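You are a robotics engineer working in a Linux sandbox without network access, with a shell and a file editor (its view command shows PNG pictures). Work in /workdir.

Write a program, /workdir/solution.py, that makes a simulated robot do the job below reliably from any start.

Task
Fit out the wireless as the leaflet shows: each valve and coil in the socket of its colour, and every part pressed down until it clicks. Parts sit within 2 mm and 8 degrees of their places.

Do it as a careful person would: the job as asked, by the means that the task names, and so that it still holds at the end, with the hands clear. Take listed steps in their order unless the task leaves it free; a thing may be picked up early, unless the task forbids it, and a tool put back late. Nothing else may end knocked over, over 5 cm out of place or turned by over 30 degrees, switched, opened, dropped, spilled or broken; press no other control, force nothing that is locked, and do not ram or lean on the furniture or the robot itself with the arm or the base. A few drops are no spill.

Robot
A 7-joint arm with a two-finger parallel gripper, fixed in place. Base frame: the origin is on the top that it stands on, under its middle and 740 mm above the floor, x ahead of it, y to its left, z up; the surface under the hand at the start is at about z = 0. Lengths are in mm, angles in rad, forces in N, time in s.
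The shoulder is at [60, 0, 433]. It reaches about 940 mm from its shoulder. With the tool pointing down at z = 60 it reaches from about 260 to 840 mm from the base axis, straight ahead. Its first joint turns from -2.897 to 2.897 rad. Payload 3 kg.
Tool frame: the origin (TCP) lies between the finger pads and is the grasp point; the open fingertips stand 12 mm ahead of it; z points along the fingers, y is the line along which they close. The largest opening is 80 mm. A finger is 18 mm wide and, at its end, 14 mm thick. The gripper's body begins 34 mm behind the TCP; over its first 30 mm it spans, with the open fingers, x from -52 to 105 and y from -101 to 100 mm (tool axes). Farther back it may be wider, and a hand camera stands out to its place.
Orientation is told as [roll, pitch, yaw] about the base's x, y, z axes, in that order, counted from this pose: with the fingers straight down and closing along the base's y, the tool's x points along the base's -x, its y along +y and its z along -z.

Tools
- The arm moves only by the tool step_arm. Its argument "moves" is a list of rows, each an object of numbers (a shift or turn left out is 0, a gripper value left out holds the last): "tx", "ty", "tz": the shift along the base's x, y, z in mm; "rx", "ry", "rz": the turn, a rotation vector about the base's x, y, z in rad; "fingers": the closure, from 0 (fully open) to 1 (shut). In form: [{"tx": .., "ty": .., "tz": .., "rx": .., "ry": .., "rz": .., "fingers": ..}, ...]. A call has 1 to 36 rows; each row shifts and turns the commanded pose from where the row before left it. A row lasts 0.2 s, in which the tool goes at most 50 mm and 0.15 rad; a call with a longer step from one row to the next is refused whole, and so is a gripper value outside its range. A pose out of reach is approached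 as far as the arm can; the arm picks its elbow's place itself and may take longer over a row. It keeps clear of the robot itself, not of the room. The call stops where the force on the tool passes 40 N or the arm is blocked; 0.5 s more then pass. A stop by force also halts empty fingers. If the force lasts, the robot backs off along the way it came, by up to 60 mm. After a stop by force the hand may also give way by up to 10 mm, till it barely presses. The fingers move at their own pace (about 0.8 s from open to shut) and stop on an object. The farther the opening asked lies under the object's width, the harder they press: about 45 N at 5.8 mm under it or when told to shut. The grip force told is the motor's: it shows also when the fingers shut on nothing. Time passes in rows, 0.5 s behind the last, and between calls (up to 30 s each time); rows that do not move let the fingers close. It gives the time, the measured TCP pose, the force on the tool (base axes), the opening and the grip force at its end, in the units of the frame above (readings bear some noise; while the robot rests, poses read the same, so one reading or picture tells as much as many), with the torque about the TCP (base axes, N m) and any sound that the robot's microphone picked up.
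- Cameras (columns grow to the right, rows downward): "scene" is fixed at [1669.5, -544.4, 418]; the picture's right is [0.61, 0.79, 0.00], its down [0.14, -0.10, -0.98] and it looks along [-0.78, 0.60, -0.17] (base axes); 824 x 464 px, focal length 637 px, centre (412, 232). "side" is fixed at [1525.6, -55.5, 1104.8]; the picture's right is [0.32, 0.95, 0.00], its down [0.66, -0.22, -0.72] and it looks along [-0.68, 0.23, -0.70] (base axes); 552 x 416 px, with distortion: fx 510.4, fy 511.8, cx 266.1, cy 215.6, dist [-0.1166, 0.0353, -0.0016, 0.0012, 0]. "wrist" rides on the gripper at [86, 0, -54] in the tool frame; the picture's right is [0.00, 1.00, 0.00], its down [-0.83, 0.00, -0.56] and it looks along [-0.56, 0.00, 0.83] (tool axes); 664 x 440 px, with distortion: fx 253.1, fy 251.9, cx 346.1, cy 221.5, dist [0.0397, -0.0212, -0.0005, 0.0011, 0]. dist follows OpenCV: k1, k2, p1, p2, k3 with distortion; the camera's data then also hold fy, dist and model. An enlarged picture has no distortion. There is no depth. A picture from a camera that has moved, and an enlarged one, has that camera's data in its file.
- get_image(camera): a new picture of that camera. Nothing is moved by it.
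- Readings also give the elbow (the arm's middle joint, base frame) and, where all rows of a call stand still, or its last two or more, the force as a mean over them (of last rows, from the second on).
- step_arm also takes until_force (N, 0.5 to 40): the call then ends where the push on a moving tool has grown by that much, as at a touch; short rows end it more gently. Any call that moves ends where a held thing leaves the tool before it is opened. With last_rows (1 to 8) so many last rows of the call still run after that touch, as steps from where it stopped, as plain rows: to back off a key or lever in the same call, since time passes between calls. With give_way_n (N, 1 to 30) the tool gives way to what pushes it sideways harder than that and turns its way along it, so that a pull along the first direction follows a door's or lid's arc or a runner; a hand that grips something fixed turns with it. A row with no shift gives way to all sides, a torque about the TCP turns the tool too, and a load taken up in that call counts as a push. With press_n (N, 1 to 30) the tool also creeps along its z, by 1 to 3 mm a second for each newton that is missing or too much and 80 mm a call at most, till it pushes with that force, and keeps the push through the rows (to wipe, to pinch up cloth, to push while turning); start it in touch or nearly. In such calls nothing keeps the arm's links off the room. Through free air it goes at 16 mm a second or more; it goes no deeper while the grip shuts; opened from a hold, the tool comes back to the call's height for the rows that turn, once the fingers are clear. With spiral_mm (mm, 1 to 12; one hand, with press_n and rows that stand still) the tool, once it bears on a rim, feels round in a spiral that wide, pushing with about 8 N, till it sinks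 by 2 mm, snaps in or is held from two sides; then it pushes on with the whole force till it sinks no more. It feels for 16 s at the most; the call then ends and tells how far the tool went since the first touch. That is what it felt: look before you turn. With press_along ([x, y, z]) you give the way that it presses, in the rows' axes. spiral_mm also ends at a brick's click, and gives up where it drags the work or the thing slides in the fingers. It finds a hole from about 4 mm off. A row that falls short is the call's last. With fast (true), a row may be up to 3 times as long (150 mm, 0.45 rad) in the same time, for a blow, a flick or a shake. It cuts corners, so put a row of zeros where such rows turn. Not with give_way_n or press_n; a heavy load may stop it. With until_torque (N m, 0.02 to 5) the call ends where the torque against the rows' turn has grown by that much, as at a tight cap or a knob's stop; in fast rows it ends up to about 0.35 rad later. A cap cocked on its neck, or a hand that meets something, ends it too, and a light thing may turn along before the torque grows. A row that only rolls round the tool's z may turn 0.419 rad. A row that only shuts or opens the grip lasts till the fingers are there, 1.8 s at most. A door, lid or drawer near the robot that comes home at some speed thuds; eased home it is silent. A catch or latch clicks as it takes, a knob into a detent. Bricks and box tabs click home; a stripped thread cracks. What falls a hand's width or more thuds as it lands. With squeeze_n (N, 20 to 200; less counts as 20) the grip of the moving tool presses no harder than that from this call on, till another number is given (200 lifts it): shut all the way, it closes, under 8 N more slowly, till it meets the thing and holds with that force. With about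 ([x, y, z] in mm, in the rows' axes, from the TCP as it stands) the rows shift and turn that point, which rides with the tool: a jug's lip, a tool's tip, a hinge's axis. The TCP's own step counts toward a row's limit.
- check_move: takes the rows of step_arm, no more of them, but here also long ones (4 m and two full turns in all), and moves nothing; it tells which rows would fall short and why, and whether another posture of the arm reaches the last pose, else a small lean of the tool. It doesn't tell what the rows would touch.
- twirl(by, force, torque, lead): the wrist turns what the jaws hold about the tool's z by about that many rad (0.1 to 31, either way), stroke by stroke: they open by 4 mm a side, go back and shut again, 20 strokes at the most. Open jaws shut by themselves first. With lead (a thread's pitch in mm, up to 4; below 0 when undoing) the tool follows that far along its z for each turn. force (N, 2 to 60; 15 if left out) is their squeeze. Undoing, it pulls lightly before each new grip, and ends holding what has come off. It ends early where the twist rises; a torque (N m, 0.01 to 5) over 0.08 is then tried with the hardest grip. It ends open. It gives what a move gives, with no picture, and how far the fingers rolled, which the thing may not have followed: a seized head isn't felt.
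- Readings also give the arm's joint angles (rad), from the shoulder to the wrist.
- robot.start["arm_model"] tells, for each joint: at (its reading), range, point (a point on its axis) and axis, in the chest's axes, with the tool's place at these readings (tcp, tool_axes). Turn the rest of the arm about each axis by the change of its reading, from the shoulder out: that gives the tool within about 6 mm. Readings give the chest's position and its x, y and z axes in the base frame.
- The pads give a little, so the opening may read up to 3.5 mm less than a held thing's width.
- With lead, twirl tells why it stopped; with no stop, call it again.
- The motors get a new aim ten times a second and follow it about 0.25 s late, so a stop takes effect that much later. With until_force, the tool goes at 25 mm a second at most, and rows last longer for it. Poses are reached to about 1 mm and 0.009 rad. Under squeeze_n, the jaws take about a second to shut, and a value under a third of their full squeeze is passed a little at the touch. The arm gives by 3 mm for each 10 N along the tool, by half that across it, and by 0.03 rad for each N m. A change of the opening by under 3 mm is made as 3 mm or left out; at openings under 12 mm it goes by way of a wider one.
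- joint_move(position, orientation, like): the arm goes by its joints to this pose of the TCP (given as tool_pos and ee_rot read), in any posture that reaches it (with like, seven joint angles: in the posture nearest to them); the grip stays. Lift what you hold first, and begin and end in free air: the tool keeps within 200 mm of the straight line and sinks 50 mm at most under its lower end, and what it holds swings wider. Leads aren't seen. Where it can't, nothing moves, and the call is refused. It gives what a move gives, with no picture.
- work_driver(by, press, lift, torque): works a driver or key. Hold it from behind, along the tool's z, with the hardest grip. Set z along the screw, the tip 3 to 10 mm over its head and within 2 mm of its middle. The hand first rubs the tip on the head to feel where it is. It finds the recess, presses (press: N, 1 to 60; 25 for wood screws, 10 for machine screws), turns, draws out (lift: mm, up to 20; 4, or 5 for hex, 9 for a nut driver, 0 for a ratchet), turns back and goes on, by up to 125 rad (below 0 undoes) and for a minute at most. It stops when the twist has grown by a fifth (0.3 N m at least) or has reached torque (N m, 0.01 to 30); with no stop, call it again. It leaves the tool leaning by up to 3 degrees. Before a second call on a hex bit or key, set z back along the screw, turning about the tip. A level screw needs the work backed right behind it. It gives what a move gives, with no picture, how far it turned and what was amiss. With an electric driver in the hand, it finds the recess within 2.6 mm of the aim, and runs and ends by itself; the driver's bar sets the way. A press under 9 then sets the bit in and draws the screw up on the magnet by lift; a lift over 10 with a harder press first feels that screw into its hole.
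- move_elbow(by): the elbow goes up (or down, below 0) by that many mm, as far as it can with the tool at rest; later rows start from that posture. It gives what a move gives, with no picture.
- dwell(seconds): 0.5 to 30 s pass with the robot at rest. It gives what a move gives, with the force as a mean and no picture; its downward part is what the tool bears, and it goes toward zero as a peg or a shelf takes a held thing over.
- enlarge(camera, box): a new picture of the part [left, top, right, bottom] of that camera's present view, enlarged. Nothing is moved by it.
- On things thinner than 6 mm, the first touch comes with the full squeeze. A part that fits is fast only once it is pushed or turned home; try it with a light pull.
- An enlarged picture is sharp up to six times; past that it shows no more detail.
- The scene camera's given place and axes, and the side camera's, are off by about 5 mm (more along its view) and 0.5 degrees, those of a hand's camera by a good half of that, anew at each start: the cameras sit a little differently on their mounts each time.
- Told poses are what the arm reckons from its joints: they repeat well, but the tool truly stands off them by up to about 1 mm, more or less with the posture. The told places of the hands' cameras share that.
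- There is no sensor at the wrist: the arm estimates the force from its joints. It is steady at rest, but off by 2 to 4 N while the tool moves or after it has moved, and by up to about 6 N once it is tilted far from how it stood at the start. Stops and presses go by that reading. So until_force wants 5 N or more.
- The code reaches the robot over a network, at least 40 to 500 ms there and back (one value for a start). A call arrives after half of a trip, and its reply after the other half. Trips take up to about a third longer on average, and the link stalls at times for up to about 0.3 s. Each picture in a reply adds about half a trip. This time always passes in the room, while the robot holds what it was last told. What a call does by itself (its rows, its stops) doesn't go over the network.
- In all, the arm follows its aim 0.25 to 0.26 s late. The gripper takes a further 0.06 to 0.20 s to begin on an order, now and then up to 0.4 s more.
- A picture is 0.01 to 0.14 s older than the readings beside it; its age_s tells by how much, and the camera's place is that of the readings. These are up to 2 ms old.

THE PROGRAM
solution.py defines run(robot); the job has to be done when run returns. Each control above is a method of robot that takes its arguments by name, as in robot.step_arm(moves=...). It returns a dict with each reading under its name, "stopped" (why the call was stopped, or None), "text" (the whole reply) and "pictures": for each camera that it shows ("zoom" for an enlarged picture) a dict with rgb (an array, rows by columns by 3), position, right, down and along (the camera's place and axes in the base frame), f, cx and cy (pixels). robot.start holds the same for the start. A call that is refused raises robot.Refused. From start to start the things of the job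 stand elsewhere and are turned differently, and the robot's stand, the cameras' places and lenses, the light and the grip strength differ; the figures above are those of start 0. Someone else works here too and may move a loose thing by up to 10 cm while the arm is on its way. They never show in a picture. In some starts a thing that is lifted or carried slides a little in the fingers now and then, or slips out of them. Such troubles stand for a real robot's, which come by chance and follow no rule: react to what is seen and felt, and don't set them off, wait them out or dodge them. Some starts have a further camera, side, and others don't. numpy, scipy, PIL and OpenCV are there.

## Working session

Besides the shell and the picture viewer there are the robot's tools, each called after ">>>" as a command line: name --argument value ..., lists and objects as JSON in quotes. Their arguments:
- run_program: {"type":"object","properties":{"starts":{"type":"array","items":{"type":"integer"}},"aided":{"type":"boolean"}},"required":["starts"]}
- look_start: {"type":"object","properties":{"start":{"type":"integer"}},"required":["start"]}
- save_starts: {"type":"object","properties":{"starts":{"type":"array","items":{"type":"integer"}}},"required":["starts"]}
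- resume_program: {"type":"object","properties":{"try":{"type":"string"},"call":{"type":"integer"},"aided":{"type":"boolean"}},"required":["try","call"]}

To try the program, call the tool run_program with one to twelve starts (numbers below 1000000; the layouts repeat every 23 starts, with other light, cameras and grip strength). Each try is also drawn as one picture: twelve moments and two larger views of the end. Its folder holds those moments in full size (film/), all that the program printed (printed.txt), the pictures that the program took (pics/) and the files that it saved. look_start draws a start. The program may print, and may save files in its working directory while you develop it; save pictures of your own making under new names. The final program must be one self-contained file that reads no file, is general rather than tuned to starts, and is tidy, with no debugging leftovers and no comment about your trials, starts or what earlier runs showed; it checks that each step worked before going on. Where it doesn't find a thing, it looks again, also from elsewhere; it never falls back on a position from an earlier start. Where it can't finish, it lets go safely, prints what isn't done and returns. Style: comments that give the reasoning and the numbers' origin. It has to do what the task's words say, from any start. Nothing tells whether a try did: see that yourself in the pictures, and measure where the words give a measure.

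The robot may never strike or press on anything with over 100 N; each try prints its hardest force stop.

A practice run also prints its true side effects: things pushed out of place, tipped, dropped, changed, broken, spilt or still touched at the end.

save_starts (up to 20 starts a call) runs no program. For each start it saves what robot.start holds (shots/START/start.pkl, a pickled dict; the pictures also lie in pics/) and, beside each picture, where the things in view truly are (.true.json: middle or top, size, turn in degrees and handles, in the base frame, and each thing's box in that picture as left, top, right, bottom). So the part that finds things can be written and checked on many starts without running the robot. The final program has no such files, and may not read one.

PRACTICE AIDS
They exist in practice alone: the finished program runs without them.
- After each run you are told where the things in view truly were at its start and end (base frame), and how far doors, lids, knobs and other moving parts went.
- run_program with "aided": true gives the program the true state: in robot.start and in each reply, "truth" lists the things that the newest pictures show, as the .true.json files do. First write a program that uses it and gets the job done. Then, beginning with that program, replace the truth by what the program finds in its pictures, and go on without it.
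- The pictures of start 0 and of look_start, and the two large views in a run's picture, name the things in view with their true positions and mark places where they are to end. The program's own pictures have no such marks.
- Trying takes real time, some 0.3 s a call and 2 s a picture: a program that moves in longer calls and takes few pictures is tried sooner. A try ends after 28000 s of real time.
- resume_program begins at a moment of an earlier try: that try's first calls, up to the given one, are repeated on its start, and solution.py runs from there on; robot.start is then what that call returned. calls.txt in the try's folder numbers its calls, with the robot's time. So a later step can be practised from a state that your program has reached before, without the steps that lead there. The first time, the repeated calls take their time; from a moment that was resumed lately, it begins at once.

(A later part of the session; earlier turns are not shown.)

```bash
cd /workdir; cat src/f_fit.py src/g_find.py
```

```text
# --------------------------------------------------------------------------
# Fitting a shape's edges to pictures
# --------------------------------------------------------------------------

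def outline(shape, eye, step):
    """Points on the edges that show from the eye, their tangents, and which lie on pins; all in the shape's frame."""
    points, tangents, on_pin = [], [], []

    def line(a, b, pin=False, step=step):
        count = int(np.linalg.norm(b - a) / step + 0.5)
        points.append(a + (np.arange(count)[:, None] + 0.5) / max(count, 1) * (b - a))
        tangents.append(np.tile(unit(b - a), (count, 1)))
        on_pin.append(np.full(count, pin))

    def turned(profile, foot, pin=False):
        z, r = np.array([p[:2] for p in profile], float).T
        normal = unit(np.stack([np.diff(z), -np.diff(r)], 1))
        e = eye - foot
        # A stretch faces the eye where the cosine of the azimuth from the eye's is over limit / slope.
        limit, slope = normal[:, 0] * r[:-1] + normal[:, 1] * (z[:-1] - e[2]), normal[:, 0] * np.hypot(e[0], e[1])
        for k in np.flatnonzero(np.abs(limit) < np.abs(slope)):
            for a in np.arctan2(e[1], e[0]) + np.array([1, -1]) * np.arccos(limit[k] / slope[k]):
                ends = [foot + [r[j] * np.cos(a), r[j] * np.sin(a), z[j]] for j in (k, k + 1)]
                line(*ends, pin, step / (1 + pin))
        for k in range(1, len(z) - 1):
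            rim = ring(r[k], z[k], int(2 * np.pi * r[k] / step) + 4)
            front = (unit(rim[:, :2]) @ unit(e[:2]))[:, None] * slope[k - 1:k + 1] > limit[k - 1:k + 1]
            marked = profile[k - 1][2] != profile[k][2] or (normal[k - 1] @ normal[k] < 0.5 and not pin)
            shown = rim[front.any(1) if marked else front[:, 0] != front[:, 1]]
            points.append(shown + foot)
            tangents.append(unit(np.cross(UP, shown)))
            on_pin.append(np.full(len(shown), pin))

    turned(shape.profile, np.zeros(3))
    for foot in shape.pins:
        turned(PIN_PROFILE, foot, True)
    for box in np.array(shape.bars, float):
        front = np.stack([eye < box[0], eye > box[1]])
        for k, i, j in itertools.product(range(3), (0, 1), (0, 1)):
            if front[i, k - 1] or front[j, k - 2]:
                ends = box.copy()
                ends[:, k - 1], ends[:, k - 2] = box[i, k - 1], box[j, k - 2]
                line(*ends)
    points, tangents, on_pin = map(np.concatenate, (points, tangents, on_pin))
    sight = points[:, None] + unit(eye - points)[:, None] * np.r_[0.8, 1.5:30:1.5, 30:110:4][:, None]
    free = shape.distance(sight, wires=False).min(1) > -0.3
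    return points[free], tangents[free], on_pin[free]


def edges_near(view, points, tangents, window):
    """The picture's edges up to window mm across a model's edge.

    Returns their offsets (mm) and strengths (0 to 1), one row for each point, and the direction in
    space along which the offsets count.
    """
    uv = view.project(points)
    along = unit(view.project(points + 0.3 * tangents) - uv)
    across = along[:, ::-1] * [1, -1]
    local = carry(inv(view.camera), points)
    scale = view.f / local[:, 2]
    blur = max(0.8, window * np.median(scale) / 10)
    reach = int(window * np.median(scale) + 3 * blur) + 1
    offsets = np.arange(-reach, reach + 1.0)
    lines = uv[:, None] + offsets[:, None] * across[:, None]
    strip = sum(sample(view.rgb, lines + k * max(1, 0.3 * np.median(scale)) * along[:, None]) for k in range(-2, 3)) / 5
    # Contrast is taken against the local brightness, so that edges in shadow count as well.
    slope = np.linalg.norm(ndimage.gaussian_filter1d(strip, blur, axis=1, order=1), axis=2) * blur
    light = ndimage.gaussian_filter1d(strip.max(2), 3 * blur, axis=1) + 20
    before, here, after = slope[:, :-2], slope[:, 1:-1], slope[:, 2:]
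    peak = (here > before) & (here >= after) & view.inside(lines[:, 1:-1], 3 * blur)
    place = offsets[1:-1] + 0.5 * (before - after) / np.minimum(before - 2 * here + after, -1e-6) * peak
    contrast = (here / light[:, 1:-1]) ** 2
    direction = np.c_[across, -(across * local[:, :2]).sum(1) / local[:, 2]] @ view.camera[:3, :3].T
    return place / scale[:, None], peak * contrast / (contrast + 0.08 ** 2), direction


def visible_outline(shape, T, view, world, step):
    """The outline without what the fingers, the picture's border or other things cut off."""
    pieces = [(outline(piece, carry(inv(T), view.eye) - place, step), place) for piece, place in shape.pieces]
    points, tangents, on_pin = map(np.concatenate, zip(*[(p + place, t, pin) for (p, t, pin), place in pieces]))
    placed = carry(T, points)
    shown = view.clear(placed)
    sight = placed[shown, None] + unit(view.eye - placed[shown])[:, None] * np.r_[2:30:3, 30:200:7][:, None]
    shown[shown] = world.distance(sight, floor=False, within=1.0).min(1) > -0.7
    return placed[shown], tangents[shown] @ T[:3, :3].T, on_pin[shown]


def fit_edges(shape, T, views, world, windows=(4, 2, 1), spread=(5, 5, 5, 0.2, 0.2, 0.2), pivot=None, pins=True):
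    """The pose near T at which the shape's edges lie on the pictures' edges, and the share of them that do.

    spread is how far each shift and turn, in the shape's own axes about the pivot, is expected to be off.
    Each model point is drawn to all the edges near it, with a pull that narrows from round to round.
    Views from different places may each be off by a shift, since the arm's reckoning errs with the posture.
    """
    pivot = pose(p=shape.middle if pivot is None else pivot)
    first, share, slips = T @ pivot, 0.0, np.zeros((len(views), 3))
    spread = np.r_[spread, np.full(slips.size, 0.6 if np.ptp([view.eye for view in views], axis=0).max() > 5 else 0.01)]
    for window in windows:
        frame, rows = T @ pivot, []
        for k, view in enumerate(views):
            points, tangents, on_pin = visible_outline(shape, T, view, world, 1.5)
            keep = pins | ~on_pin
            if keep.sum() > 5:
                place, strength, direction = edges_near(view, points[keep] + slips[k], tangents[keep], window)
                local = direction @ frame[:3, :3]
                rows.append((place, strength, np.c_[local, np.cross(carry(inv(frame), points[keep]), local),
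                                                    np.kron(np.eye(len(views))[k], direction)]))
        if not rows:
            break
        so_far = np.r_[np.concatenate(difference(np.eye(4), inv(first) @ frame)), slips.ravel()]
        x = np.zeros(len(spread))
        for width in np.geomspace(window / 2, window / 6, 12):
            # Neighbouring points err together, so that only about every fourth one counts.
            A, b, support = np.diag(spread ** -2), -so_far / spread ** 2, []
            for place, strength, J in rows:
                pull = strength * np.exp(-0.5 * ((place - (J @ x)[:, None]) / width) ** 2)
                total = pull.sum(1) + 0.25
                A = A + (J.T * (pull.sum(1) / total)) @ J / (4 * width ** 2)
                b = b + J.T @ ((pull * place).sum(1) / total) / (4 * width ** 2)
                support.append(pull.max(1))
            x = np.linalg.solve(A, b)
        T, share = frame @ small_motion(x) @ inv(pivot), np.concatenate(support).mean()
        slips += x[6:].reshape(-1, 3)
    return T, share


def find_spin(shape, T, view, world):
    """For each turn of the part about its axis, how well the pins' edges show in the picture."""
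    foot = foot_of(shape)
    scores = np.zeros(len(SPINS))
    for k, spin in enumerate(SPINS[:len(SPINS) // len(shape.pins)]):
        points, tangents, on_pin = visible_outline(foot, T @ pose(turn(2, spin)), view, world, 1.5)
        if on_pin.any():
            place, strength, _ = edges_near(view, points[on_pin], tangents[on_pin], 1.5)
            scores[k::len(SPINS) // len(shape.pins)] = ((strength * np.exp(-0.5 * (place / 0.4) ** 2)).max(1) - 0.35).sum()
    return scores


def best_spin(shape, scores):
    """The step of SPINS, counted from the nearest like turn, that scores best, and by how much it leads the rest."""
    period = len(SPINS) // len(shape.pins)
    best = (scores.argmax() + period // 2) % period - period // 2
    apart = np.abs((np.arange(len(SPINS)) - best + period / 2) % period - period / 2) > 4
    return best, scores.max() - scores[apart].max()


SPINS = np.arange(0, 360, 3) * DEG


@functools.cache
def foot_of(shape):
    return Shape(shape.profile[:3] + [(20, 0, None)], pins=shape.pins)


# --------------------------------------------------------------------------
# Finding the parts by their colours
# --------------------------------------------------------------------------

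# Colours measured against the grey socket's, as log(red / green), log(blue / green) and log brightness: the
# three means, the three spreads, and the correlation of the first two.  The backgrounds' spreads in
# brightness are doubled for shadows and patches of sun.
COLOURS = {
    'pine': (0.22, -0.38, 0.20, 0.035, 0.045, 0.30, -0.7),
    'board': (0.15, -0.28, -0.25, 0.030, 0.035, 0.40, -0.6),
    'beech': (0.31, -0.39, -0.05, 0.035, 0.050, 0.28, -0.6),
    'mahogany': (0.37, -0.21, -0.55, 0.090, 0.090, 0.40, 0.0),
    'dark': (0.08, -0.09, -0.96, 0.050, 0.060, 0.35, -0.6),
    'black': (0.05, -0.09, -0.85, 0.075, 0.110, 0.33, -0.8),
    'brown': (0.20, -0.14, -0.83, 0.060, 0.075, 0.25, -0.6),
    'cream': (0.09, -0.18, 0.08, 0.028, 0.032, 0.30, -0.7),
    'metal': (0.04, -0.06, 0.11, 0.035, 0.045, 0.30, -0.8),
    'grey': (0.01, -0.02, -0.06, 0.030, 0.030, 0.25, -0.7),
    'gold': (0.25, -0.78, 0.15, 0.040, 0.100, 0.30, -0.4),
    'red': (0.93, -0.14, 0.00, 0.140, 0.060, 0.30, -0.5),
    'green': (-0.54, -0.44, -0.28, 0.100, 0.060, 0.30, 0.6),
    'blue': (-0.28, 0.43, -0.03, 0.070, 0.055, 0.30, -0.8),
}
MATERIALS = list(COLOURS)


def grey_socket_colour(views, case):
    points = carry(case, ring(15, SOCKET_TOP, 30) + (SOCKETS['grey valve'][:2] + (0,)))
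    return np.median(np.concatenate([sample(view.rgb, view.project(points))[view.clear(points)] for view in views]), 0)


def likelihoods(rgb, white):
    """The log likelihood of each material at each pixel: long-tailed, and with a floor for odd colours."""
    log = np.log(rgb / white + 0.1).astype(np.float32)
    features = log[..., 0] - log[..., 1], log[..., 2] - log[..., 1], log.max(-1)
    layers = []
    for *numbers, rho in COLOURS.values():
        a, b, light = [(f - mean) / spread for f, mean, spread in zip(features, numbers[:3], numbers[3:])]
        square = (a * a - 2 * rho * a * b + b * b) / (1 - rho ** 2) + light * light
        layers.append(np.log((1 + square / 5) ** -4 / float(np.prod(numbers[3:]) * np.sqrt(1 - rho ** 2)) + 1))
    return np.stack(layers, -1)


def draw_world(view, world, uv):
    """What should show at the pixels uv (n, 2): its distance, and its material ('' where that isn't known)."""
    rays = view.rays(uv)
    depth, material = np.full(len(uv), 3000.0), np.full(len(uv), '', 'U8')

    def enter(t, hit, name):
        nearer = hit & (t > 0) & (t < depth)
        depth[nearer], material[nearer] = t[nearer], np.broadcast_to(name, len(uv))[nearer]

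    def local(T):
        return carry(inv(T), view.eye), rays @ T[:3, :3] + 1e-12

    def box(T, corners, side, top=None):
        eye, way = local(T)
        ends = (np.array(corners)[:, None] - eye) / way
        t = ends.min(0).max(1)
        point = eye + t[:, None] * way
        enter(t, t < ends.max(0).min(1), side if top is None else np.where(top(point), 'dark', side))

    def post(T, x, y, radius, top, name):
        eye, way = local(T @ pose(p=(x, y, 0)))
        a, b = (way[:, :2] ** 2).sum(1), way[:, :2] @ eye[:2]
        square = b * b - a * (eye[:2] @ eye[:2] - radius ** 2)
        near, far = [(sign * np.sqrt(square.clip(0)) - b) / a for sign in (-1, 1)]
        ends = (np.array([[0], [top]]) - eye[2]) / way[:, 2]
        t = np.maximum(near, ends.min(0))
        enter(t, (square > 0) & (t < np.minimum(far, ends.max(0))), name)

    box(world.board, TABLE_BOX, 'pine')
    box(world.board, BOARD_BOX, 'board')
    for corners in RACK_BOXES:
        box(world.board, corners, 'beech', lambda p: hole_distance(p) < 0)
    box(world.case, CASE_BOX, 'mahogany', lambda p: (np.abs(p[:, :2]) < np.subtract(CASE_BOX[1][:2], 5)).all(1))
    box(world.case, NAME_PLATE, '')
    box(np.eye(4), STAND_BOX, '')
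    box(world.board, (LEAFLET_BOX[0], LEAFLET_BOX[1][:2] + (2,)), '')
    box(world.board @ pose(turn(0, -LEAFLET_LEAN), LEAFLET_BOX[0]), ((0, 0, 0), (420, 5, 330)), '')
    for place in ROBOT_POSTS:
        post(np.eye(4), *place, '')
    for x, y, radius, colour in SOCKETS.values():
        post(world.case, x, y, radius, SOCKET_TOP, colour)
    return depth, material


def draw_part(view, name, T, uv):
    """The part's distance at the pixels uv, found by stepping along their rays; infinite where it doesn't show."""
    shape, depth = SHAPES[name], np.full(len(uv), np.inf)
    eye, way = carry(inv(T), view.eye), view.rays(uv) @ T[:3, :3]
    t = way @ (shape.middle - eye)
    near = np.flatnonzero(np.linalg.norm(eye + t[:, None] * way - shape.middle, axis=1) < shape.reach + 2)
    t = t[near] - shape.reach
    for _ in range(30):
        gap = shape.distance(eye + t[:, None] * way[near], wires=False) - 1
        t += gap
    depth[near[gap < 0.3]] = t[gap < 0.3]
    return depth


class Search:
    """Looks for parts in a set of views, by how much better than the bare scene they explain the colours."""

    def __init__(self, views, world, white):
        self.views, self.world, self.maps = views, world, []
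        for view in views:
            small = cv2.blur(view.rgb, (3, 3))[::2, ::2]
            uv = grid(*map(range, small.shape[:2]))[:, ::-1] * 2
            depth, material = draw_world(view, world, uv)
            material = material.reshape(small.shape[:2])
            like = likelihoods(small, white)
            # Some part not yet found may show anywhere, and next to a border between two materials either may.
            plain = like.max(-1) - 3
            for k, name in enumerate(MATERIALS):
                plain = np.maximum(plain, like[..., k] * ndimage.maximum_filter(material == name, 3))
            # A colour that is clipped in only some channels has a false hue.
            clipped = (small.max(-1) > 250) & (small.min(-1) < 220)
            known = ndimage.minimum_filter(material != '', 3) & (view.open_view[::2, ::2] > 0) & ~clipped
            known[[0, -1]] = known[:, [0, -1]] = False
            self.maps.append((uv, depth.reshape(known.shape), known, np.maximum(like - plain[..., None], -3)))
        self.covers = {}
        for name, T in world.parts.items():
            self.place(name, T)

    def place(self, name, T):
        self.world = self.world.with_part(name, T)
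        self.covers[name] = [draw_part(view, name, T, uv).reshape(depth.shape)
                             for view, (uv, depth, _, _) in zip(self.views, self.maps)]

    def remove(self, name):
        self.world = self.world.without(name)
        del self.covers[name]

    def evidence(self, name):
        """For each view: how far one can see, and the votes, leaving out what the other parts explain."""
        layers = []
        for k, (_, depth, known, votes) in enumerate(self.maps):
            others = np.min([c[k] for n, c in self.covers.items() if n != name] + [np.full(depth.shape, np.inf)], 0)
            layers.append((np.where(known & (others > depth), depth, 0), votes))
        return layers

    def votes(self, layers, points, colours):
        """For each view: the votes for these colours at the points (..., n, 3), and where they count."""
        for view, (depth, votes) in zip(self.views, layers):
            u, v = np.moveaxis(np.clip(view.project(points) / 2 + 0.5, 0, np.array(depth.shape[::-1]) - 1), -1, 0)
            u, v = u.astype(int), v.astype(int)
            back = view.eye - points
            distance = np.sqrt(np.einsum('...i,...i->...', back, back))
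            yield votes[v, u, colours], distance < depth[v, u] + 5, back / distance[..., None]

    def score(self, layers, name, T, every=1):
        """The votes summed over the part's visible area at the poses T, and that area (cm2, all views together)."""
        shape = SHAPES[name]
        colours = np.array([MATERIALS.index(c) for c in shape.colours[::every]])
        normals = shape.normals[::every] @ np.swapaxes(T[:, :3, :3], 1, 2)
        total = area = 0
        for vote, shown, back in self.votes(layers, carry(T, shape.points[::every]), colours):
            cosine = np.einsum('...i,...i->...', normals, back).clip(0)
            facing = cosine * shown * (0.16 * every)
            # Bare metal that mirrors the table has no colour of its own.
            mirrors = (colours == MATERIALS.index('metal')) & (2 * cosine * normals[..., 2] - back[..., 2] < 0.1)
            vote = np.where(mirrors, np.maximum(vote, 0), vote)
            total, area = total + (facing * vote).sum(1), area + facing.sum(1)
        return total, area

    def seeds(self, layers, name, region):
        """The few places of the region where the views agree best on the part's telling colour."""
        key = SHAPES[name].key
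        patch = grid((-9, 0, 9), (-9, 0, 9), [0])
        total = sum((np.maximum(vote, -0.5) * shown).sum(1) for vote, shown, _ in
                    self.votes(layers, region[:, None] + patch, MATERIALS.index(key[0])))
        seeds = []
        for _ in range(6):
            seeds.append(region[total.argmax()])
            total = np.where(np.linalg.norm(region - seeds[-1], axis=1) < 22, -np.inf, total)
        return np.array(seeds)

    def polish(self, layers, name, T):
        """Improve a pose by trying random ones round it, ever more narrowly; the part has to rest on something."""
        shape, draw = SHAPES[name], np.random.default_rng(0)
        middle, others = pose(p=shape.middle), self.world.without(name)
        spread = np.array([5, 5, 5, 0.2, 0.2, 0.4 * bool(shape.bars)])
        for _ in range(16):
            x = draw.normal(0, 1, (80, 6)) * spread * draw.uniform(0.2, 1.4, (80, 1))
            x[0] = 0
            tries = T @ middle @ small_motion(x) @ inv(middle)
            total, area = self.score(layers, name, tries, 2)
            gap = np.abs(others.gap(tries, shape.hull[::3], within=25.0) - 0.5)
            total = total - 0.03 * area.max() * np.maximum(gap - 2, 0)
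            best = total.argmax()
            T, spread = tries[best], 0.88 * spread
        return T, total[best]

    def find(self, name, region, guess=None):
        """The part's best pose with its telling colour in the region, the mean vote for it, and the area seen."""
        shape, layers = SHAPES[name], self.evidence(name)
        axes = [frame_along(from_above(np.arange(0, 360, step) * DEG, lean * DEG))
                for lean, step in ((0, 360), (25, 45), (50, 24), (72, 18), (90, 15), (108, 18), (135, 45), (180, 360))]
        spins = turn(2, np.arange(0, 180, 30 if shape.bars else 180) * DEG)
        turns = pose((np.concatenate(axes)[:, None] @ spins).reshape(-1, 3, 3)) @ pose(p=(0, 0, -shape.key[1]))
        tries = (pose(p=self.seeds(layers, name, region))[:, None] @ turns).reshape(-1, 4, 4)
        holes = carry(self.world.board, np.c_[RACK_HOLES, [RACK_TOP] * len(RACK_HOLES)])
        holes = holes[np.linalg.norm(holes[:, None] - region, axis=-1).min(1) < 30]
        tries = np.concatenate([tries, pose(self.world.board[:3, :3] @ spins, holes[:, None]).reshape(-1, 4, 4)])
        total = self.score(layers, name, tries, 3)[0]
        starts = [] if guess is None else [guess]
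        for _ in range(5):
            starts.append(tries[total.argmax()])
            alike = (tries[:, :3, 2] @ starts[-1][:3, 2] > 0.8) & (np.linalg.norm(tries[:, :3, 3] - starts[-1][:3, 3], axis=1) < 45)
            total = np.where(alike, -np.inf, total)
        T = max((self.polish(layers, name, start) for start in starts), key=lambda found: found[1])[0]
        return (T,) + self.judge(name, T)

    def judge(self, name, T):
        """The mean vote for the part at this pose, and the area seen."""
        total, area = self.score(self.evidence(name), name, T[None])
        return total[0] / max(area[0], 1), area[0]
```

```bash
cd /workdir; cat src/h_plan.py
```

```text
# --------------------------------------------------------------------------
# Planning: how to hold a part, and where to set it down on the way
# --------------------------------------------------------------------------

TURNS = 36              # grips are tried every 10 degrees round a part's axis
PLAY = 6.0              # the open fingers leave at least this much room round the part, both sides together
LEAST_GAP = 1.5         # the errors of the camera and the arm together stay under this
APPROACH = 45.0
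WRIST_EYE = (86, 0, -54)
REGRIP = 6.0            # the cost of setting a part down and taking it again


def hand_gap(world, tools, opening):
    """How near the hand comes to anything at the tool poses; the body counts as 2 mm bigger than it is."""
    gap = world.gap(tools, finger_points(opening), within=15.0)
    for points in (HAND_COARSE, HAND_FINE[HAND_FINE[:, 2] > -103]):
        for free in np.array_split(np.flatnonzero(gap > LEAST_GAP), len(gap) // 1000 + 1):
            gap[free] = np.minimum(gap[free], world.gap(tools[free], points, within=15.0) - 2)
    return gap


def hand_costs(world, tools, openings, near=None):
    """The cost of coming to each tool pose and leaving it, both along the fingers and straight up; and the posture."""
    gap = np.zeros(len(tools))
    for opening in np.unique(openings):
        some = np.flatnonzero(openings == opening)
        gap[some] = hand_gap(world, tools[some], opening)
        points = np.concatenate([finger_points(opening), HAND_COARSE[HAND_COARSE[:, 2] > -103]])
        for back, up in ((15, 0), (30, 0), (APPROACH, 0), (0, 15), (0, 35)):
            some = some[gap[some] > LEAST_GAP]
            away = shifted(tools[some], up * UP - back * tools[some, :3, 2])
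            gap[some] = np.minimum(gap[some], world.gap(away, points, within=15.0))
    costs, q = np.full(len(tools), np.inf), np.zeros((len(tools), 7))
    free = gap > LEAST_GAP
    costs[free], q[free] = reach(world, tools[free], near)
    for away in (tools @ pose(p=-APPROACH * UP), shifted(tools, 35 * UP)):
        some = np.flatnonzero(np.isfinite(costs))
        if len(some):
            costs[some[np.isnan(follow(q[some], away[some], 6)).any(1)]] = np.inf
    return costs + 8 * np.exp(-gap.clip(0) / 2.5), q


class Grips:
    """The ways to hold a part, as tool poses in its frame: one row for each kind, one column for each turn.

    A kind is a height on the part's axis, a tilt of the fingers from that axis (above 0 the camera
    goes toward the pins), and how far ahead of the TCP the axis passes between the pads.
    """

    def __init__(self, name):
        shape = SHAPES[name]
        tilts = np.union1d(np.arange(-130, 131, 10), (25, 35, 45, 55))
        height, tilt, ahead = grid(shape.grips, tilts, (2, 5, 8)).T
        kinds = pose(turn(1, -tilt * DEG) @ FINGERS_DOWN, height[:, None] * UP) @ pose(p=-ahead[:, None] * UP)
        tools = pose(turn(2, np.arange(TURNS) * 2 * np.pi / TURNS)) @ kinds[:, None]
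        width = np.array([shape.width(h) for h in height])
        fits = np.ones(tools.shape[:2], bool)
        for k, T in enumerate(tools if shape.bars else tools[:, :1]):
            fits[k] &= shape.distance(carry(T, finger_points(width[k] + 1))).min(1) > -0.4
            if fits[k].any():
                fits[k] &= shape.distance(carry(T, HAND_FINE[HAND_FINE[:, 2] > -103])).min(1) > 3
                fits[k] &= shape.distance(carry(T @ pose(p=(0, 0, -15)), finger_points(width[k] + PLAY))).min(1) > 1
        if shape.bars:
            # The mast is square, and among the wires it can be taken only across their plane.
            quarter, rest = np.divmod(np.arange(TURNS), TURNS // 4)
            fits &= (height[:, None] < 20) | (rest == 0) & ((height[:, None] < 40) | (quarter % 2 == 0))
        fits &= shape.distance(carry(tools, WRIST_EYE)) > 25       # the camera shows nothing that is very near
        keep = fits.any(1)
        self.tools, self.width, self.tilt = tools[keep], width[keep], tilt[keep]
        # A grip is the safer the more of the pads bears and the nearer it is to the part's middle.
        firm = np.interp(ahead, (2, 5, 8), (0, 0.4, 2.5)) + np.abs(height - shape.middle[2]) / 40
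        self.cost = np.where(fits, firm[:, None], np.inf)[keep]
        self.seating = np.interp(tilt, *shape.seating, left=np.inf, right=np.inf)[keep] + 3 * (ahead[keep] > 7)

    def costs(self, world, T, wanted=True, near=None):
        """The cost of each wanted grip on the part at the pose T."""
        tools = T @ self.tools
        wanted = wanted & np.isfinite(self.cost) & (tools[..., 2, 2] < 0.05)
        costs = np.full(self.cost.shape, np.inf)
        openings = np.broadcast_to(self.width[:, None] + PLAY, costs.shape)
        costs[wanted] = hand_costs(world, tools[wanted], openings[wanted], near)[0]
        return costs


@functools.cache
def grips_of(name):
    return Grips(name)


def symmetric_turns(name):
    """The turns about its axis that leave a part fit for its socket."""
    count = len(SHAPES[name].pins) or TURNS
    return pose(turn(2, np.arange(count) * 2 * np.pi / count))


def seat_costs(world, name):
    """For each grip, the cost of seating the part with it, turned whichever way is best."""
    grips = grips_of(name)
    costs = grips.costs(world.without(name), world.seat(name), np.isfinite(grips.seating)[:, None])
    costs += grips.seating[:, None]
    count = len(symmetric_turns(name))
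    return np.tile(costs.reshape(len(costs), count, -1).min(1), count)


def free_spots(world, name):
    """A few places on the table in front of the rack that are clear and in easy reach."""
    spots = carry(world.board, grid(spaced(-400, 400, 25), spaced(-310, -235, 25), [0]))
    room = world.without(name).distance(spots + 45 * UP, floor=False, within=130.0)
    cost = (130 - room) / 15 + np.abs(np.linalg.norm(spots, axis=1) - 520) / 60
    cost[room < SHAPES[name].reach + 25] = np.inf
    chosen = []
    while len(chosen) < 3 and np.isfinite(cost.min()):
        chosen.append(spots[cost.argmin()])
        cost[np.linalg.norm(spots - chosen[-1], axis=1) < 120] = np.inf
    return chosen


def stands(world, name):
    """Where the part can be stood upright: pins go into a free hole of the rack, the others stand on the table."""
    if not len(SHAPES[name].pins):
        return [pose(p=spot) for spot in free_spots(world, name)]
    holes = [world.board @ pose(p=(x, y, RACK_TOP)) for x, y in RACK_HOLES]
    others = world.without(name)
    body = SHAPES[name].hull[SHAPES[name].hull[:, 2] > 6]
    holes = [T for T in holes if others.gap(T, body) > 5]
    return sorted(holes, key=lambda T: abs(np.linalg.norm(T[:2, 3]) - 500))[:4]


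def beds(world, name):
    """Poses in which the part lies on a free spot: a row for each spot and direction, a column for each roll."""
    shape = SHAPES[name]
    # The aerial lies flat, on its base and on its mast's tip, which is 12 mm thinner and 115 mm farther on.
    droop, rolls = (np.arctan2(12, 115), np.array([70, 90, 110, 250, 270, 290])) if shape.bars else (0, np.arange(0, 360, 10))
    lying = turn(2, np.arange(0, 360, 30) * DEG)[:, None] @ turn(1, np.pi / 2 + droop) @ turn(2, rolls * DEG)
    lying = pose(lying) @ pose(p=-shape.middle)
    lying = shifted(lying, -carry(lying, shape.hull)[..., 2].min(-1)[..., None] * UP)
    return [row for spot in free_spots(world, name)[:2] for row in shifted(lying, spot)]


def onward_costs(world, name, seat):
    """For each grip, what it will cost to get the part seated from there, given the seat's costs."""
    grips = grips_of(name)
    upright = np.full(seat.shape, np.inf)
    for T in stands(world, name)[:2]:
        every_third = np.arange(TURNS) % 3 == 0
        upright = np.minimum(upright, grips.costs(world.without(name), T, every_third).min(1, keepdims=True))
    # Standing in the rack, a part is set down blind unless the camera has its pins in view.
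    blind = 3.0 * ~np.isfinite(grips.seating)[:, None]
    return np.minimum(seat, np.minimum(upright + blind + REGRIP, 2.5 * REGRIP) + min(seat.min(), 10))


def any_spin(name, costs):
    """The costs to expect while it isn't known how the pins are turned."""
    return np.broadcast_to(costs.mean(1, keepdims=True), costs.shape) if SHAPES[name].hides_spin else costs


def lifts_free(world, name):
    """Whether the part can go straight up without lifting another one."""
    others = world.without(name)
    return others.gap(shifted(world.parts[name], np.array([8, 16, 25, 40])[:, None] * UP), SHAPES[name].hull).min() > -2.5


def best_grip(world, name, onward=0.0):
    """The cheapest grip on a loose part as (cost, tool pose in the part's frame, width)."""
    grips = grips_of(name)
    T = world.parts[name]
    lean = np.arccos(np.clip(-(T @ grips.tools)[..., 2, 2], -1, 1))
    least, total = grips.cost + onward + 0.5 * lean, np.full(lean.shape, np.inf)
    # The likeliest grips are tried first, and the others only while they could still be better.
    levels = np.sort(least[np.isfinite(least) & (lean < np.pi / 2)])[::500].tolist() + [np.inf]
    for low, high in zip(levels, levels[1:]):
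        if low < total.min() - 1:
            total = np.minimum(total, least + grips.costs(world.without(name), T, (least >= low) & (least < high)))
    k = np.unravel_index(total.argmin(), total.shape)
    return total[k], grips.tools[k], grips.width[k[0]]


def can_take(world, name):
    return lifts_free(world, name) and np.isfinite(best_grip(world, name)[0])


def placing_costs(world, name, in_hand, width, places, near=None):
    """The cost of bringing the held part down to each of the places and letting go, and the postures."""
    tools = places @ inv(in_hand)
    costs, q = np.full(len(places), np.inf), np.zeros((len(places), 7))
    some = tools[:, 2, 2] < 0.1
    costs[some], q[some] = hand_costs(world, tools[some], np.full(some.sum(), width + PLAY), near)
    return costs, q


def best_parking(world, name, in_hand, width, onward, spin_known, shun):
    """Where to set the held part down so that the next grip is a good one, as (pose, posture), or None.

    The place has to be well away from the points in shun.
    """
    grips, options = grips_of(name), []
    spins = pose(turn(2, np.arange(TURNS) * 2 * np.pi / TURNS))

    def allowed(T):
        return all(np.linalg.norm(T[:2, 3] - point[:2]) > 150 for point in shun)

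    for T in filter(allowed, stands(world, name)):
        costs, q = placing_costs(world, name, in_hand, width, T @ spins)
        costs[world.gap(shifted(T @ spins, 15 * UP), SHAPES[name].hull) < 3] = np.inf
        if np.isfinite(costs).any():
            # The hand's room round a standing part doesn't depend on how that is turned: one table serves all spins.
            table = np.full(grips.cost.shape, np.inf)
            kinds = np.isfinite(grips.seating)
            table[kinds] = hand_costs(world, (T @ grips.tools[kinds]).reshape(-1, 4, 4),
                                      np.repeat(grips.width[kinds] + PLAY, TURNS))[0].reshape(-1, TURNS)
            ahead = grips.cost + (onward if spin_known else any_spin(name, onward))
            # The spin may change by a step while the part is let go and taken again.
            ahead = ahead if SHAPES[name].bars else ndimage.maximum_filter1d(ahead, 3, axis=1, mode='wrap')
            costs += [(np.roll(table, -k, 1) + ahead).min() for k in range(TURNS)]
            options.append((costs.min(), T @ spins[costs.argmin()], q[costs.argmin()]))
    if min([option[0] for option in options] + [np.inf]) > REGRIP:
        for row in beds(world, name):
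            costs, q = placing_costs(world, name, in_hand, width, row)
            costs += 0.2 * (row[:, 2, 3] - row[:, 2, 3].min())        # what is let go aslant has yet to fall flat
            k = costs.argmin()
            if np.isfinite(costs[k]) and allowed(row[k]):
                again = best_grip(world.with_part(name, row[k]), name, any_spin(name, onward))[0]
                options.append((costs[k] + min(again, 40), row[k], q[k]))
    options = [option for option in options if np.isfinite(option[0])]
    return min(options, key=lambda option: option[0])[1:] if options else None


def best_push(world, name, movable=()):
    """A straight push with shut fingers that slides the part to where it can be taken, or None.

    It is given as (tool pose at the start, posture, the stroke).  The parts named movable may be shoved along.
    """
    shape, T = SHAPES[name], world.parts[name]
    others, track = world.without(name), world.without(name, *movable)
    level = T[:3, 2] * [1, 1, 0]
    rolls = np.linalg.norm(level) > 0.5 and not shape.bars
    ways = [world.board[:3, :3] @ unit(np.array(way, float)) for way in [(1, 0, 0), (0, 1, 0), (1, 1, 0), (1, -1, 0)]]
    ways = ways[:2] + [unit(level)] if rolls else ways
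    options = []
    for way in ways + [-way for way in ways]:
        lengths = spaced(10, 280, 10)
        path = shifted(T, lengths[:, None] * way)
        x, y, _ = carry(inv(world.board) @ path, shape.middle).T
        # Distances outside the table's edge and the board's.  What rolls over the board's edge would run away.
        table, board = [np.max([low[0] - x, x - high[0], low[1] - y, y - high[1]], 0) for low, high in (TABLE_BOX, BOARD_BOX)]
        free = (track.gap(path, shape.hull, floor=False) > -3) & (table < max(table[0] + 1, -80))
        if board[0] > 0 or rolls and abs(way @ level) < 0.9:
            free &= board * np.sign(board[0]) > min(abs(board[0]) - 1, 40)
        free = np.minimum.accumulate(free)
        length = next((length for length, there in list(zip(lengths[free], path[free]))[1::2]
                       if can_take(track.with_part(name, there), name)), None)
        if length is None:
            continue
        length = min(length + 20, lengths[free][-1])
        ends = carry(T, np.outer([shape.bottom, shape.top], UP))
        rear = (ends @ way).argmin()
        target = (ends[rear] + ends.mean(0)) / 2 if abs(way @ level) > 0.5 else ends.mean(0)
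        quarter, sideways, forward, height = grid(range(4), range(-45, 46, 15), range(-40, 41, 20), (4, 10)).T
        tools = pose(turn(2, np.arctan2(way[1], way[0])) @ turn(0, sideways * DEG) @ turn(1, forward * DEG)
                     @ turn(2, quarter * np.pi / 2) @ FINGERS_DOWN, target) @ pose(p=(0, 0, -6))
        lowest = carry(T, shape.hull)[:, 2].min() + height
        tools = shifted(tools, (lowest - carry(tools, finger_points(0))[..., 2].min(1))[:, None] * UP)
        # Start as near behind the part as the hand can come down without touching it.
        behind = shifted(tools[:, None], -spaced(20, 110, 3)[:, None] * way)
        clear = shape.distance(carry(inv(T) @ behind, finger_points(0)[::2])).min(-1) > 5
        tools = behind[np.arange(len(tools)), clear.argmax(1)][clear.any(1)]
        gap = np.min([hand_gap(world, shifted(tools, up * UP), 0) for up in (0, 15, 35)], 0)
        for step in spaced(10, length + 6, 15):
            some = gap > LEAST_GAP
            gap[some] = np.minimum(gap[some], hand_gap(others, shifted(tools[some], step * way), 0))
        tools, gap = tools[gap > LEAST_GAP], gap[gap > LEAST_GAP]
        costs, q = reach(others, tools)
        some = np.isfinite(costs)
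        if some.any():
            last = follow(q[some], shifted(tools[some], length * way))
            costs[some] += np.where(np.isnan(last).any(1), np.inf, awkwardness(np.nan_to_num(last)))
            # A part rolls off when pushed from the side, and a valve swerves when pushed on its dome.
            costs += (8 * np.exp(-gap / 2.5) + 2 * (1 + tools[:, 2, 2]) + length / 60
                      + 4 * np.linalg.norm(np.cross(way, level)) + 1.5 * (rear and name.endswith('valve')))
            k = costs.argmin()
            options.append((costs[k], tools[k], q[k], (length + 6) * way))
    options = [option for option in options if np.isfinite(option[0])]
    return min(options, key=lambda option: option[0])[1:] if options else None


def way_to_free(world, name, loose):
    """What to do about a part that can't be taken: (a part to take away, None) or (a part to push, the push)."""
    middles = {n: carry(world.parts[n], SHAPES[n].middle) for n in list(loose) + [name]}
    apart = {n: np.linalg.norm(middles[n] - middles[name]) for n in loose if n != name}
    near = sorted((n for n in apart if apart[n] < 220), key=apart.get)
    handy = [n for n in near if can_take(world, n)]
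    for other in handy:
        if can_take(world.without(other), name):
            return other, None
    if handy and can_take(world.without(*handy), name):
        return handy[0], None
    push = best_push(world, name)
    if push:
        return name, push
    for other in handy:
        if best_push(world.without(other), name):
            return other, None
    for other in [name] + [n for n in near if n not in handy]:
        push = best_push(world, other, [n for n in loose if n != other])
        if push:
            return other, push
    if handy:
        return handy[0], None
    raise Setback(f'no way to take the {name}')
```

```bash
cd /workdir; cat src/i_look.py
```

```text
# --------------------------------------------------------------------------
# Looking round
# --------------------------------------------------------------------------

# Parts with the plainest colours are looked for first; they then no longer mislead the search for the others.
SEARCH_ORDER = ('red valve', 'blue coil', 'green coil', 'gold valve', 'can', 'grey valve', 'knob', 'aerial')
SURE_SPIN = 6.0         # a lead in the pins' score that clutter behind them doesn't bring about
TALLEST = 160.0         # the aerial in its stand
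SURVEY_SPOTS = (((-200, -20), (-200, -230), (200, -230), (200, -20)),
                ((0, -150), (-380, -250), (-380, 150), (0, 230), (380, 0), (380, -250)))


def middle_of(name, T):
    return carry(T, SHAPES[name].middle)


def apart(name, A, B):
    """How far the part's axis has moved, at the end where that is more."""
    ends = np.outer([SHAPES[name].bottom, SHAPES[name].top], UP)
    return np.linalg.norm(carry(A, ends) - carry(B, ends), axis=1).max()


def plausible(vote, share):
    """A part that is really there gets a vote of about 2 for its colours, and half of its outline lies on edges."""
    return vote + 4 * share > 1.6


def box_round(point, half):
    return point + grid(*[(-half, half)] * 3)


class Lookout:
    """Keeps the picture of the world up to date."""

    def __init__(self, arm):
        self.arm, self.camera = arm, Camera(arm)
        self.world = self.white = None
        self.seated = set()
        self.spins = {}               # for a part whose pins have been seen, the evidence for each of the SPINS
        self.surveys = 0

    @property
    def missing(self):
        return [name for name in SEARCH_ORDER if name not in self.world.parts and name != self.arm.held]

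    @property
    def loose(self):
        return [name for name in SEARCH_ORDER if name in self.world.parts and name not in self.seated]

    @property
    def room(self):
        """The world to move in: while a part is missing, it may stand anywhere."""
        return World(self.world.case, self.world.parts, TALLEST - 25 if self.missing else 0.0)

    def forget(self, name):
        self.world = self.world.without(name)
        self.seated.discard(name)
        self.spins.pop(name, None)

    def spin_known(self, name):
        return name in self.spins and best_spin(SHAPES[name], self.spins[name])[1] > SURE_SPIN

    def weigh_spin(self, name, T, views):
        """Add these views to the evidence of how the pins are turned; return the pose turned to suit it."""
        shape, others = SHAPES[name], self.world.without(name)
        scores = self.spins.get(name, 0) + sum(find_spin(shape, T, view, others) for view in views)
        dev_note('  spin', name, *best_spin(shape, scores - self.spins.get(name, 0)), 'all', *best_spin(shape, scores))  #DEV
        best = best_spin(shape, scores)[0]
        self.spins[name] = np.roll(scores, -best)
        return T @ pose(turn(2, SPINS[best]))

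    def loosen_spin(self, name):
        """Closing or opening fingers may roll the part by a few degrees."""
        known = self.spin_known(name)
        self.spins.pop(name, None)
        if known:
            period = 2 * np.pi / len(SHAPES[name].pins)
            self.spins[name] = 1.5 * SURE_SPIN * np.exp(-0.5 * (((SPINS + period / 2) % period - period / 2) / (7 * DEG)) ** 2)

    def find_case(self):
        """Sweep the table from high up till the case shows, then measure it and the camera's mounting error."""
        unknown = World(pose(p=(5000, 0, 0)), level=280.0)
        ahead = np.arctan2(self.arm.tool[1, 3], self.arm.tool[0, 3])
        for (radius, lean), swing in itertools.product(((450, 20), (520, 5), (380, 35)), (0, 0.8, -0.8, 1.6, -1.6)):
            T = pose(turn(2, ahead + swing)) @ pose(turn(1, lean * DEG) @ FINGERS_DOWN, (radius, 0, 420))
            cost, q = reach(unknown, T[None], self.arm.q)
            if np.isfinite(cost[0]):
                self.arm.travel(unknown, q[0])
                case = spot_case(self.camera.shoot())
                if case is not None:
                    break
        else:
            raise Setback('the case is not to be seen')
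        middle, corners = carry(case, SOCKET_TOP * UP), carry(case, grid((-135, 140), (-75, 75), [SOCKET_TOP]))
        views = []
        for azimuth, lean in ((0, 5), (0, 40), (90, 35), (-90, 35)):
            azimuths, leans = grid(azimuth + np.array([0, -20, 20, -45, 45]), (lean, 0.7 * lean)).T * DEG
            self.camera.aim(World(case, level=TALLEST - 25), middle,
                            from_above(azimuths + np.arctan2(-middle[1], -middle[0]), leans), (270, 320),
                            0.1 * np.arange(len(leans)))
            views.append(self.camera.shoot(corners))
        for _ in range(2):
            case, self.camera.correction, count = fit_case(views, case)
            for view in views:
                view.camera = view.told @ self.camera.correction
        if count < 12:
            raise Setback('the sockets are not plainly seen')
        self.world, self.white = World(case), grey_socket_colour(views, case)
        dev_note('case', case[:3, 3], count, case=case, white=self.white, correction=self.camera.correction)  #DEV
        return views

    def overview(self, spot, azimuth):
        """A wide picture of the table round the spot, taken a little aslant so that standing parts show their sides."""
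        azimuths, leans = grid(np.arange(0, 360, 30), (22, 12, 32, 3)).T * DEG
        costs = 1 - np.cos(azimuths - azimuth) + np.abs(leans - 22 * DEG) * 6
        self.camera.aim(self.room, spot, from_above(azimuths, leans), (400, 360, 440), costs, self.world.board[:3, 0])
        return self.camera.shoot(spot + grid((-310, 310), (-200, 200), [0]) @ self.world.board[:3, :3].T)

    def survey(self, views=()):
        """Look for the missing parts: round the board first, then over the whole table; each time from a new side."""
        views = list(views)
        side = np.arctan2(*-self.world.board[1::-1, 1]) + self.surveys * 100 * DEG
        self.surveys += 1
        for spots in SURVEY_SPOTS:
            for x, y in spots:
                with contextlib.suppress(Setback):
                    views.append(self.overview(carry(self.world.board, (x, y, 20)), side))
            self.search(views)
            if not self.missing:
                return

    def search(self, views):
        """Find the missing parts in these views, and any that are no longer where they were."""
        search = Search(views, self.world, self.white)
        for name in self.loose:
            vote, area = search.judge(name, self.world.parts[name])
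            if area > 8 and vote < 0.4:
                self.forget(name)
                search.remove(name)
        region = carry(self.world.board, grid(spaced(-580, 580, 7), spaced(-410, 355, 7), (22, 38, 60, 92)))
        height = World(self.world.case).distance(region, within=65.0)
        region = region[(height > 8) & ((height < 45) | (region[:, 2] < 70))]
        names = self.missing
        for name in names:
            search.place(name, search.find(name, region)[0])
        for name in names:
            T, vote, area = search.find(name, region, search.world.parts[name])
            T, share = fit_edges(SHAPES[name], T, views, search.world.without(name), (6, 4, 2), pins=False)
            dev_note('search', name, vote, area, share, views=views, items=[(name, T)])  #DEV
            if area > 8 and plausible(vote, share):
                search.place(name, T)
                self.world = self.world.with_part(name, T)
            else:
                search.remove(name)

    def close_ups(self, name):
        """Two pictures of the part: from both its ends if it lies, else from two sides."""
        T, shape, views = self.world.parts[name], SHAPES[name], []
        target = middle_of(name, T)
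        azimuths, leans = grid(np.arange(0, 360, 20), (48, 36, 24, 10)).T * DEG
        directions = from_above(azimuths, leans)
        marks = carry(T, np.outer(np.linspace(shape.bottom, shape.top, 5), UP))
        sight = marks[:, None] + directions[:, None, None] * spaced(20, 200, 10)[:, None]
        hidden = (self.world.without(name).distance(sight, within=5.0).min(-1) < 3).mean(-1)
        for end in (1, -1):
            if abs(T[2, 2]) < 0.7:
                costs = 4 * (1 - end * directions @ T[:3, 2])
            else:
                costs = 4 * (1 - np.sin(leans)) + sum(4 * (directions[:, :2] @ unit(v.eye - target)[:2]) ** 2 for v in views)
            # Two pictures from nearly one place would leave the distance open.
            costs += sum(30 * (directions @ unit(view.eye - target) > np.cos(25 * DEG)) for view in views)
            self.camera.aim(self.room, target, directions, (220, 270, 330), costs + 6 * hidden)
            views.append(self.camera.shoot(box_round(target, 62)))
        return views

    def inspect(self, name):
        """Measure a loose part and its neighbours from close by; if it has gone, look for it."""
        views = self.close_ups(name)
        search = Search(views, self.world, self.white)
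        old = self.world.parts[name]
        region = carry(old, SHAPES[name].key[1] * UP) + grid(*[spaced(-42, 42, 6)] * 2, spaced(-18, 18, 9))
        T, share = self.refit(name, search.find(name, region[World(self.world.case).distance(region) > 6], old)[0], old, views)
        vote, area = search.judge(name, T)
        dev_note('inspect', name, vote, area, share, apart(name, T, old), views=views, items=[(name, T)])  #DEV
        if share < 0.22 or not plausible(vote, share):
            self.forget(name)
            raise Setback(f'the {name} is not where it was')
        if apart(name, T, old) > 4:
            self.spins.pop(name, None)
        if SHAPES[name].hides_spin and T[2, 2] < 0.9:
            T = self.weigh_spin(name, T, views)
        self.world = self.world.with_part(name, T)
        search.place(name, T)
        for other in self.loose:
            old = self.world.parts[other]
            vote, area = search.judge(other, old)
            if other != name and area > 12:
                T, share = fit_edges(SHAPES[other], old, views, self.world.without(other), (3, 1.5),
                                     (1, 1, 1, 0.03, 0.03, 0.03), pins=False)
                dev_note('  beside', other, vote, area, share, apart(other, T, old), views=views, items=[(other, T)])  #DEV
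                if vote < 0.2 and share < 0.18:
                    self.forget(other)
                    raise Setback(f'the {other} is not where it was')
                if share > 0.25:
                    self.world = self.world.with_part(other, T)

    def refit(self, name, T, old, views):
        """The best of the edge fits that start from the new pose and from the old one, with the old spin."""
        shape, others = SHAPES[name], self.world.without(name)

        def best(starts):
            return max((fit_edges(shape, start, views, others, (5, 3, 1.5), pins=False) for start in starts),
                       key=lambda fit: fit[1])

        found = best([T, old])
        if found[1] < 0.42:
            # A good fit has about half of its points on edges.  Try round about, and standing upright as well.
            middle = pose(p=shape.middle)
            nudges = small_motion(np.random.default_rng(0).normal(0, 1, (8, 6)) * (4, 4, 4, 0.15, 0.15, 0.15))
            x, y, z = middle_of(name, T) - shape.middle
            levels = sorted((0, BOARD_TOP, RACK_TOP, PANEL_TOP), key=lambda level: abs(level - z))[:2]
            starts = list(T @ middle @ nudges @ inv(middle)) + [pose(p=(x, y, level)) for level in levels]
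            found = max(found, best(starts), key=lambda fit: fit[1])
        x = found[0][:3, :3].T @ old[:3, 0]
        return found[0] @ pose(turn(2, 0 if shape.bars else np.arctan2(x[1], x[0]))), found[1]

    def picture_of(self, points, border):
        return self.camera.shoot(box_round(points[:, None], border).reshape(-1, 3))

    def measure_held(self):
        """Fit the held part's pose in the fingers; tell whether it is seen well enough to be seated."""
        arm, name = self.arm, self.arm.held
        shape, old = SHAPES[name], arm.tool @ arm.in_hand
        whole = self.picture_of(carry(old, shape.hull[::5]), 6)

        def fit(start, windows):
            """The pose, its share, and the length of outline on edges beyond the 15 % that chance puts there."""
            T, share = fit_edges(shape, start, [whole], self.world, windows, (2, 2, 3, 0.1, 0.1, 0.1), pins=False)
            return T, share, (share - 0.15) * (~visible_outline(shape, T, whole, self.world, 1.5)[2]).sum() * 1.5

        T, share, length = fit(old, (2, 1))
        # The part may have swung about the pads' common axis, or slid along its own.  That is believed
        # only if it fits clearly better, since an edge of the background may line up with the part's.
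        slips = grid(np.arange(-30, 31, 15) * DEG, (-10, 0, 10)) if share < 0.35 else [(0, 0)]
        slid = max((fit(arm.tool @ pose(turn(1, swing)) @ arm.in_hand @ pose(p=slide * UP), (6, 4, 2, 1))
                    for swing, slide in slips), key=lambda found: found[2])
        T, share = slid[:2] if slid[2] > 1.15 * length + 5 else (T, share)
        if share < 0.15:
            dev_note('held NOT SEEN', name, share, views=[whole], items=[(name, T)])  #DEV
            return False
        foot = self.picture_of(carry(T, shape.hull[shape.hull[:, 2] < 22]), 3)
        pins_show = visible_outline(shape, T, foot, self.world, 1.5)[2].sum() > 8
        if shape.hides_spin and pins_show:
            T = self.weigh_spin(name, T, [foot])
        T = fit_edges(shape, T, [whole, foot], self.world, (1.2, 0.8), (1, 1, 1, 0.03, 0.03, 0.05),
                      pins=self.spin_known(name))[0]
        dev_note('held', name, share, pins_show, apart(name, T, old), dev_grip(inv(arm.tool) @ T), views=[whole, foot], items=[(name, T)])  #DEV
        arm.in_hand = inv(whole.tool) @ T
        return pins_show or not shape.hides_spin

    def sight(self, marks, place):
        """The place as the camera sees it from here, which takes out the error of the arm's reckoning."""
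        view = self.camera.shoot(box_round(place[:3, 3], 50))
        world = self.world.with_part(self.arm.held, view.tool @ self.arm.in_hand) if self.arm.held else self.world
        case, share = fit_edges(marks, self.world.case, [view], world, (3, 1.5, 1), (0.8, 0.8, 0.8, 0.002, 0.002, 0.002),
                                pivot=carry(inv(self.world.case), place[:3, 3]))
        seen = carry(case @ inv(self.world.case), place[:3, 3])
        dev_note('sight', share, seen - place[:3, 3], views=[view], items=[('case' if marks is CASE_MARKS else 'rack', case)])  #DEV
        return pose(place[:3, :3], seen) if share > 0.15 else place

    def check_seats(self, names, views):
        """Make sure that these parts stand on their seats; one that doesn't is loose or missing again."""
        search = Search(views, self.world, self.white)
        for name in names:
            seat = self.world.parts[name]
            T, share = fit_edges(SHAPES[name], seat, views, self.world.without(name), (4, 2, 1),
                                 (1, 1, 2, 0.03, 0.03, 0.03), pins=False)
            vote, area = search.judge(name, seat)
            dev_note('check', name, share, vote, area, middle_of(name, T) - middle_of(name, seat), views=views, items=[(name, T)])  #DEV
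            if area > 8 and vote < 0.2 and share < 0.15:
                self.forget(name)
                raise Setback(f'the {name} is not on its seat')
            if share > 0.3 and np.linalg.norm(middle_of(name, T) - middle_of(name, seat)) > 4:
                self.seated.discard(name)
                self.world = self.world.with_part(name, T)
                raise Setback(f'the {name} stands off its seat')
```

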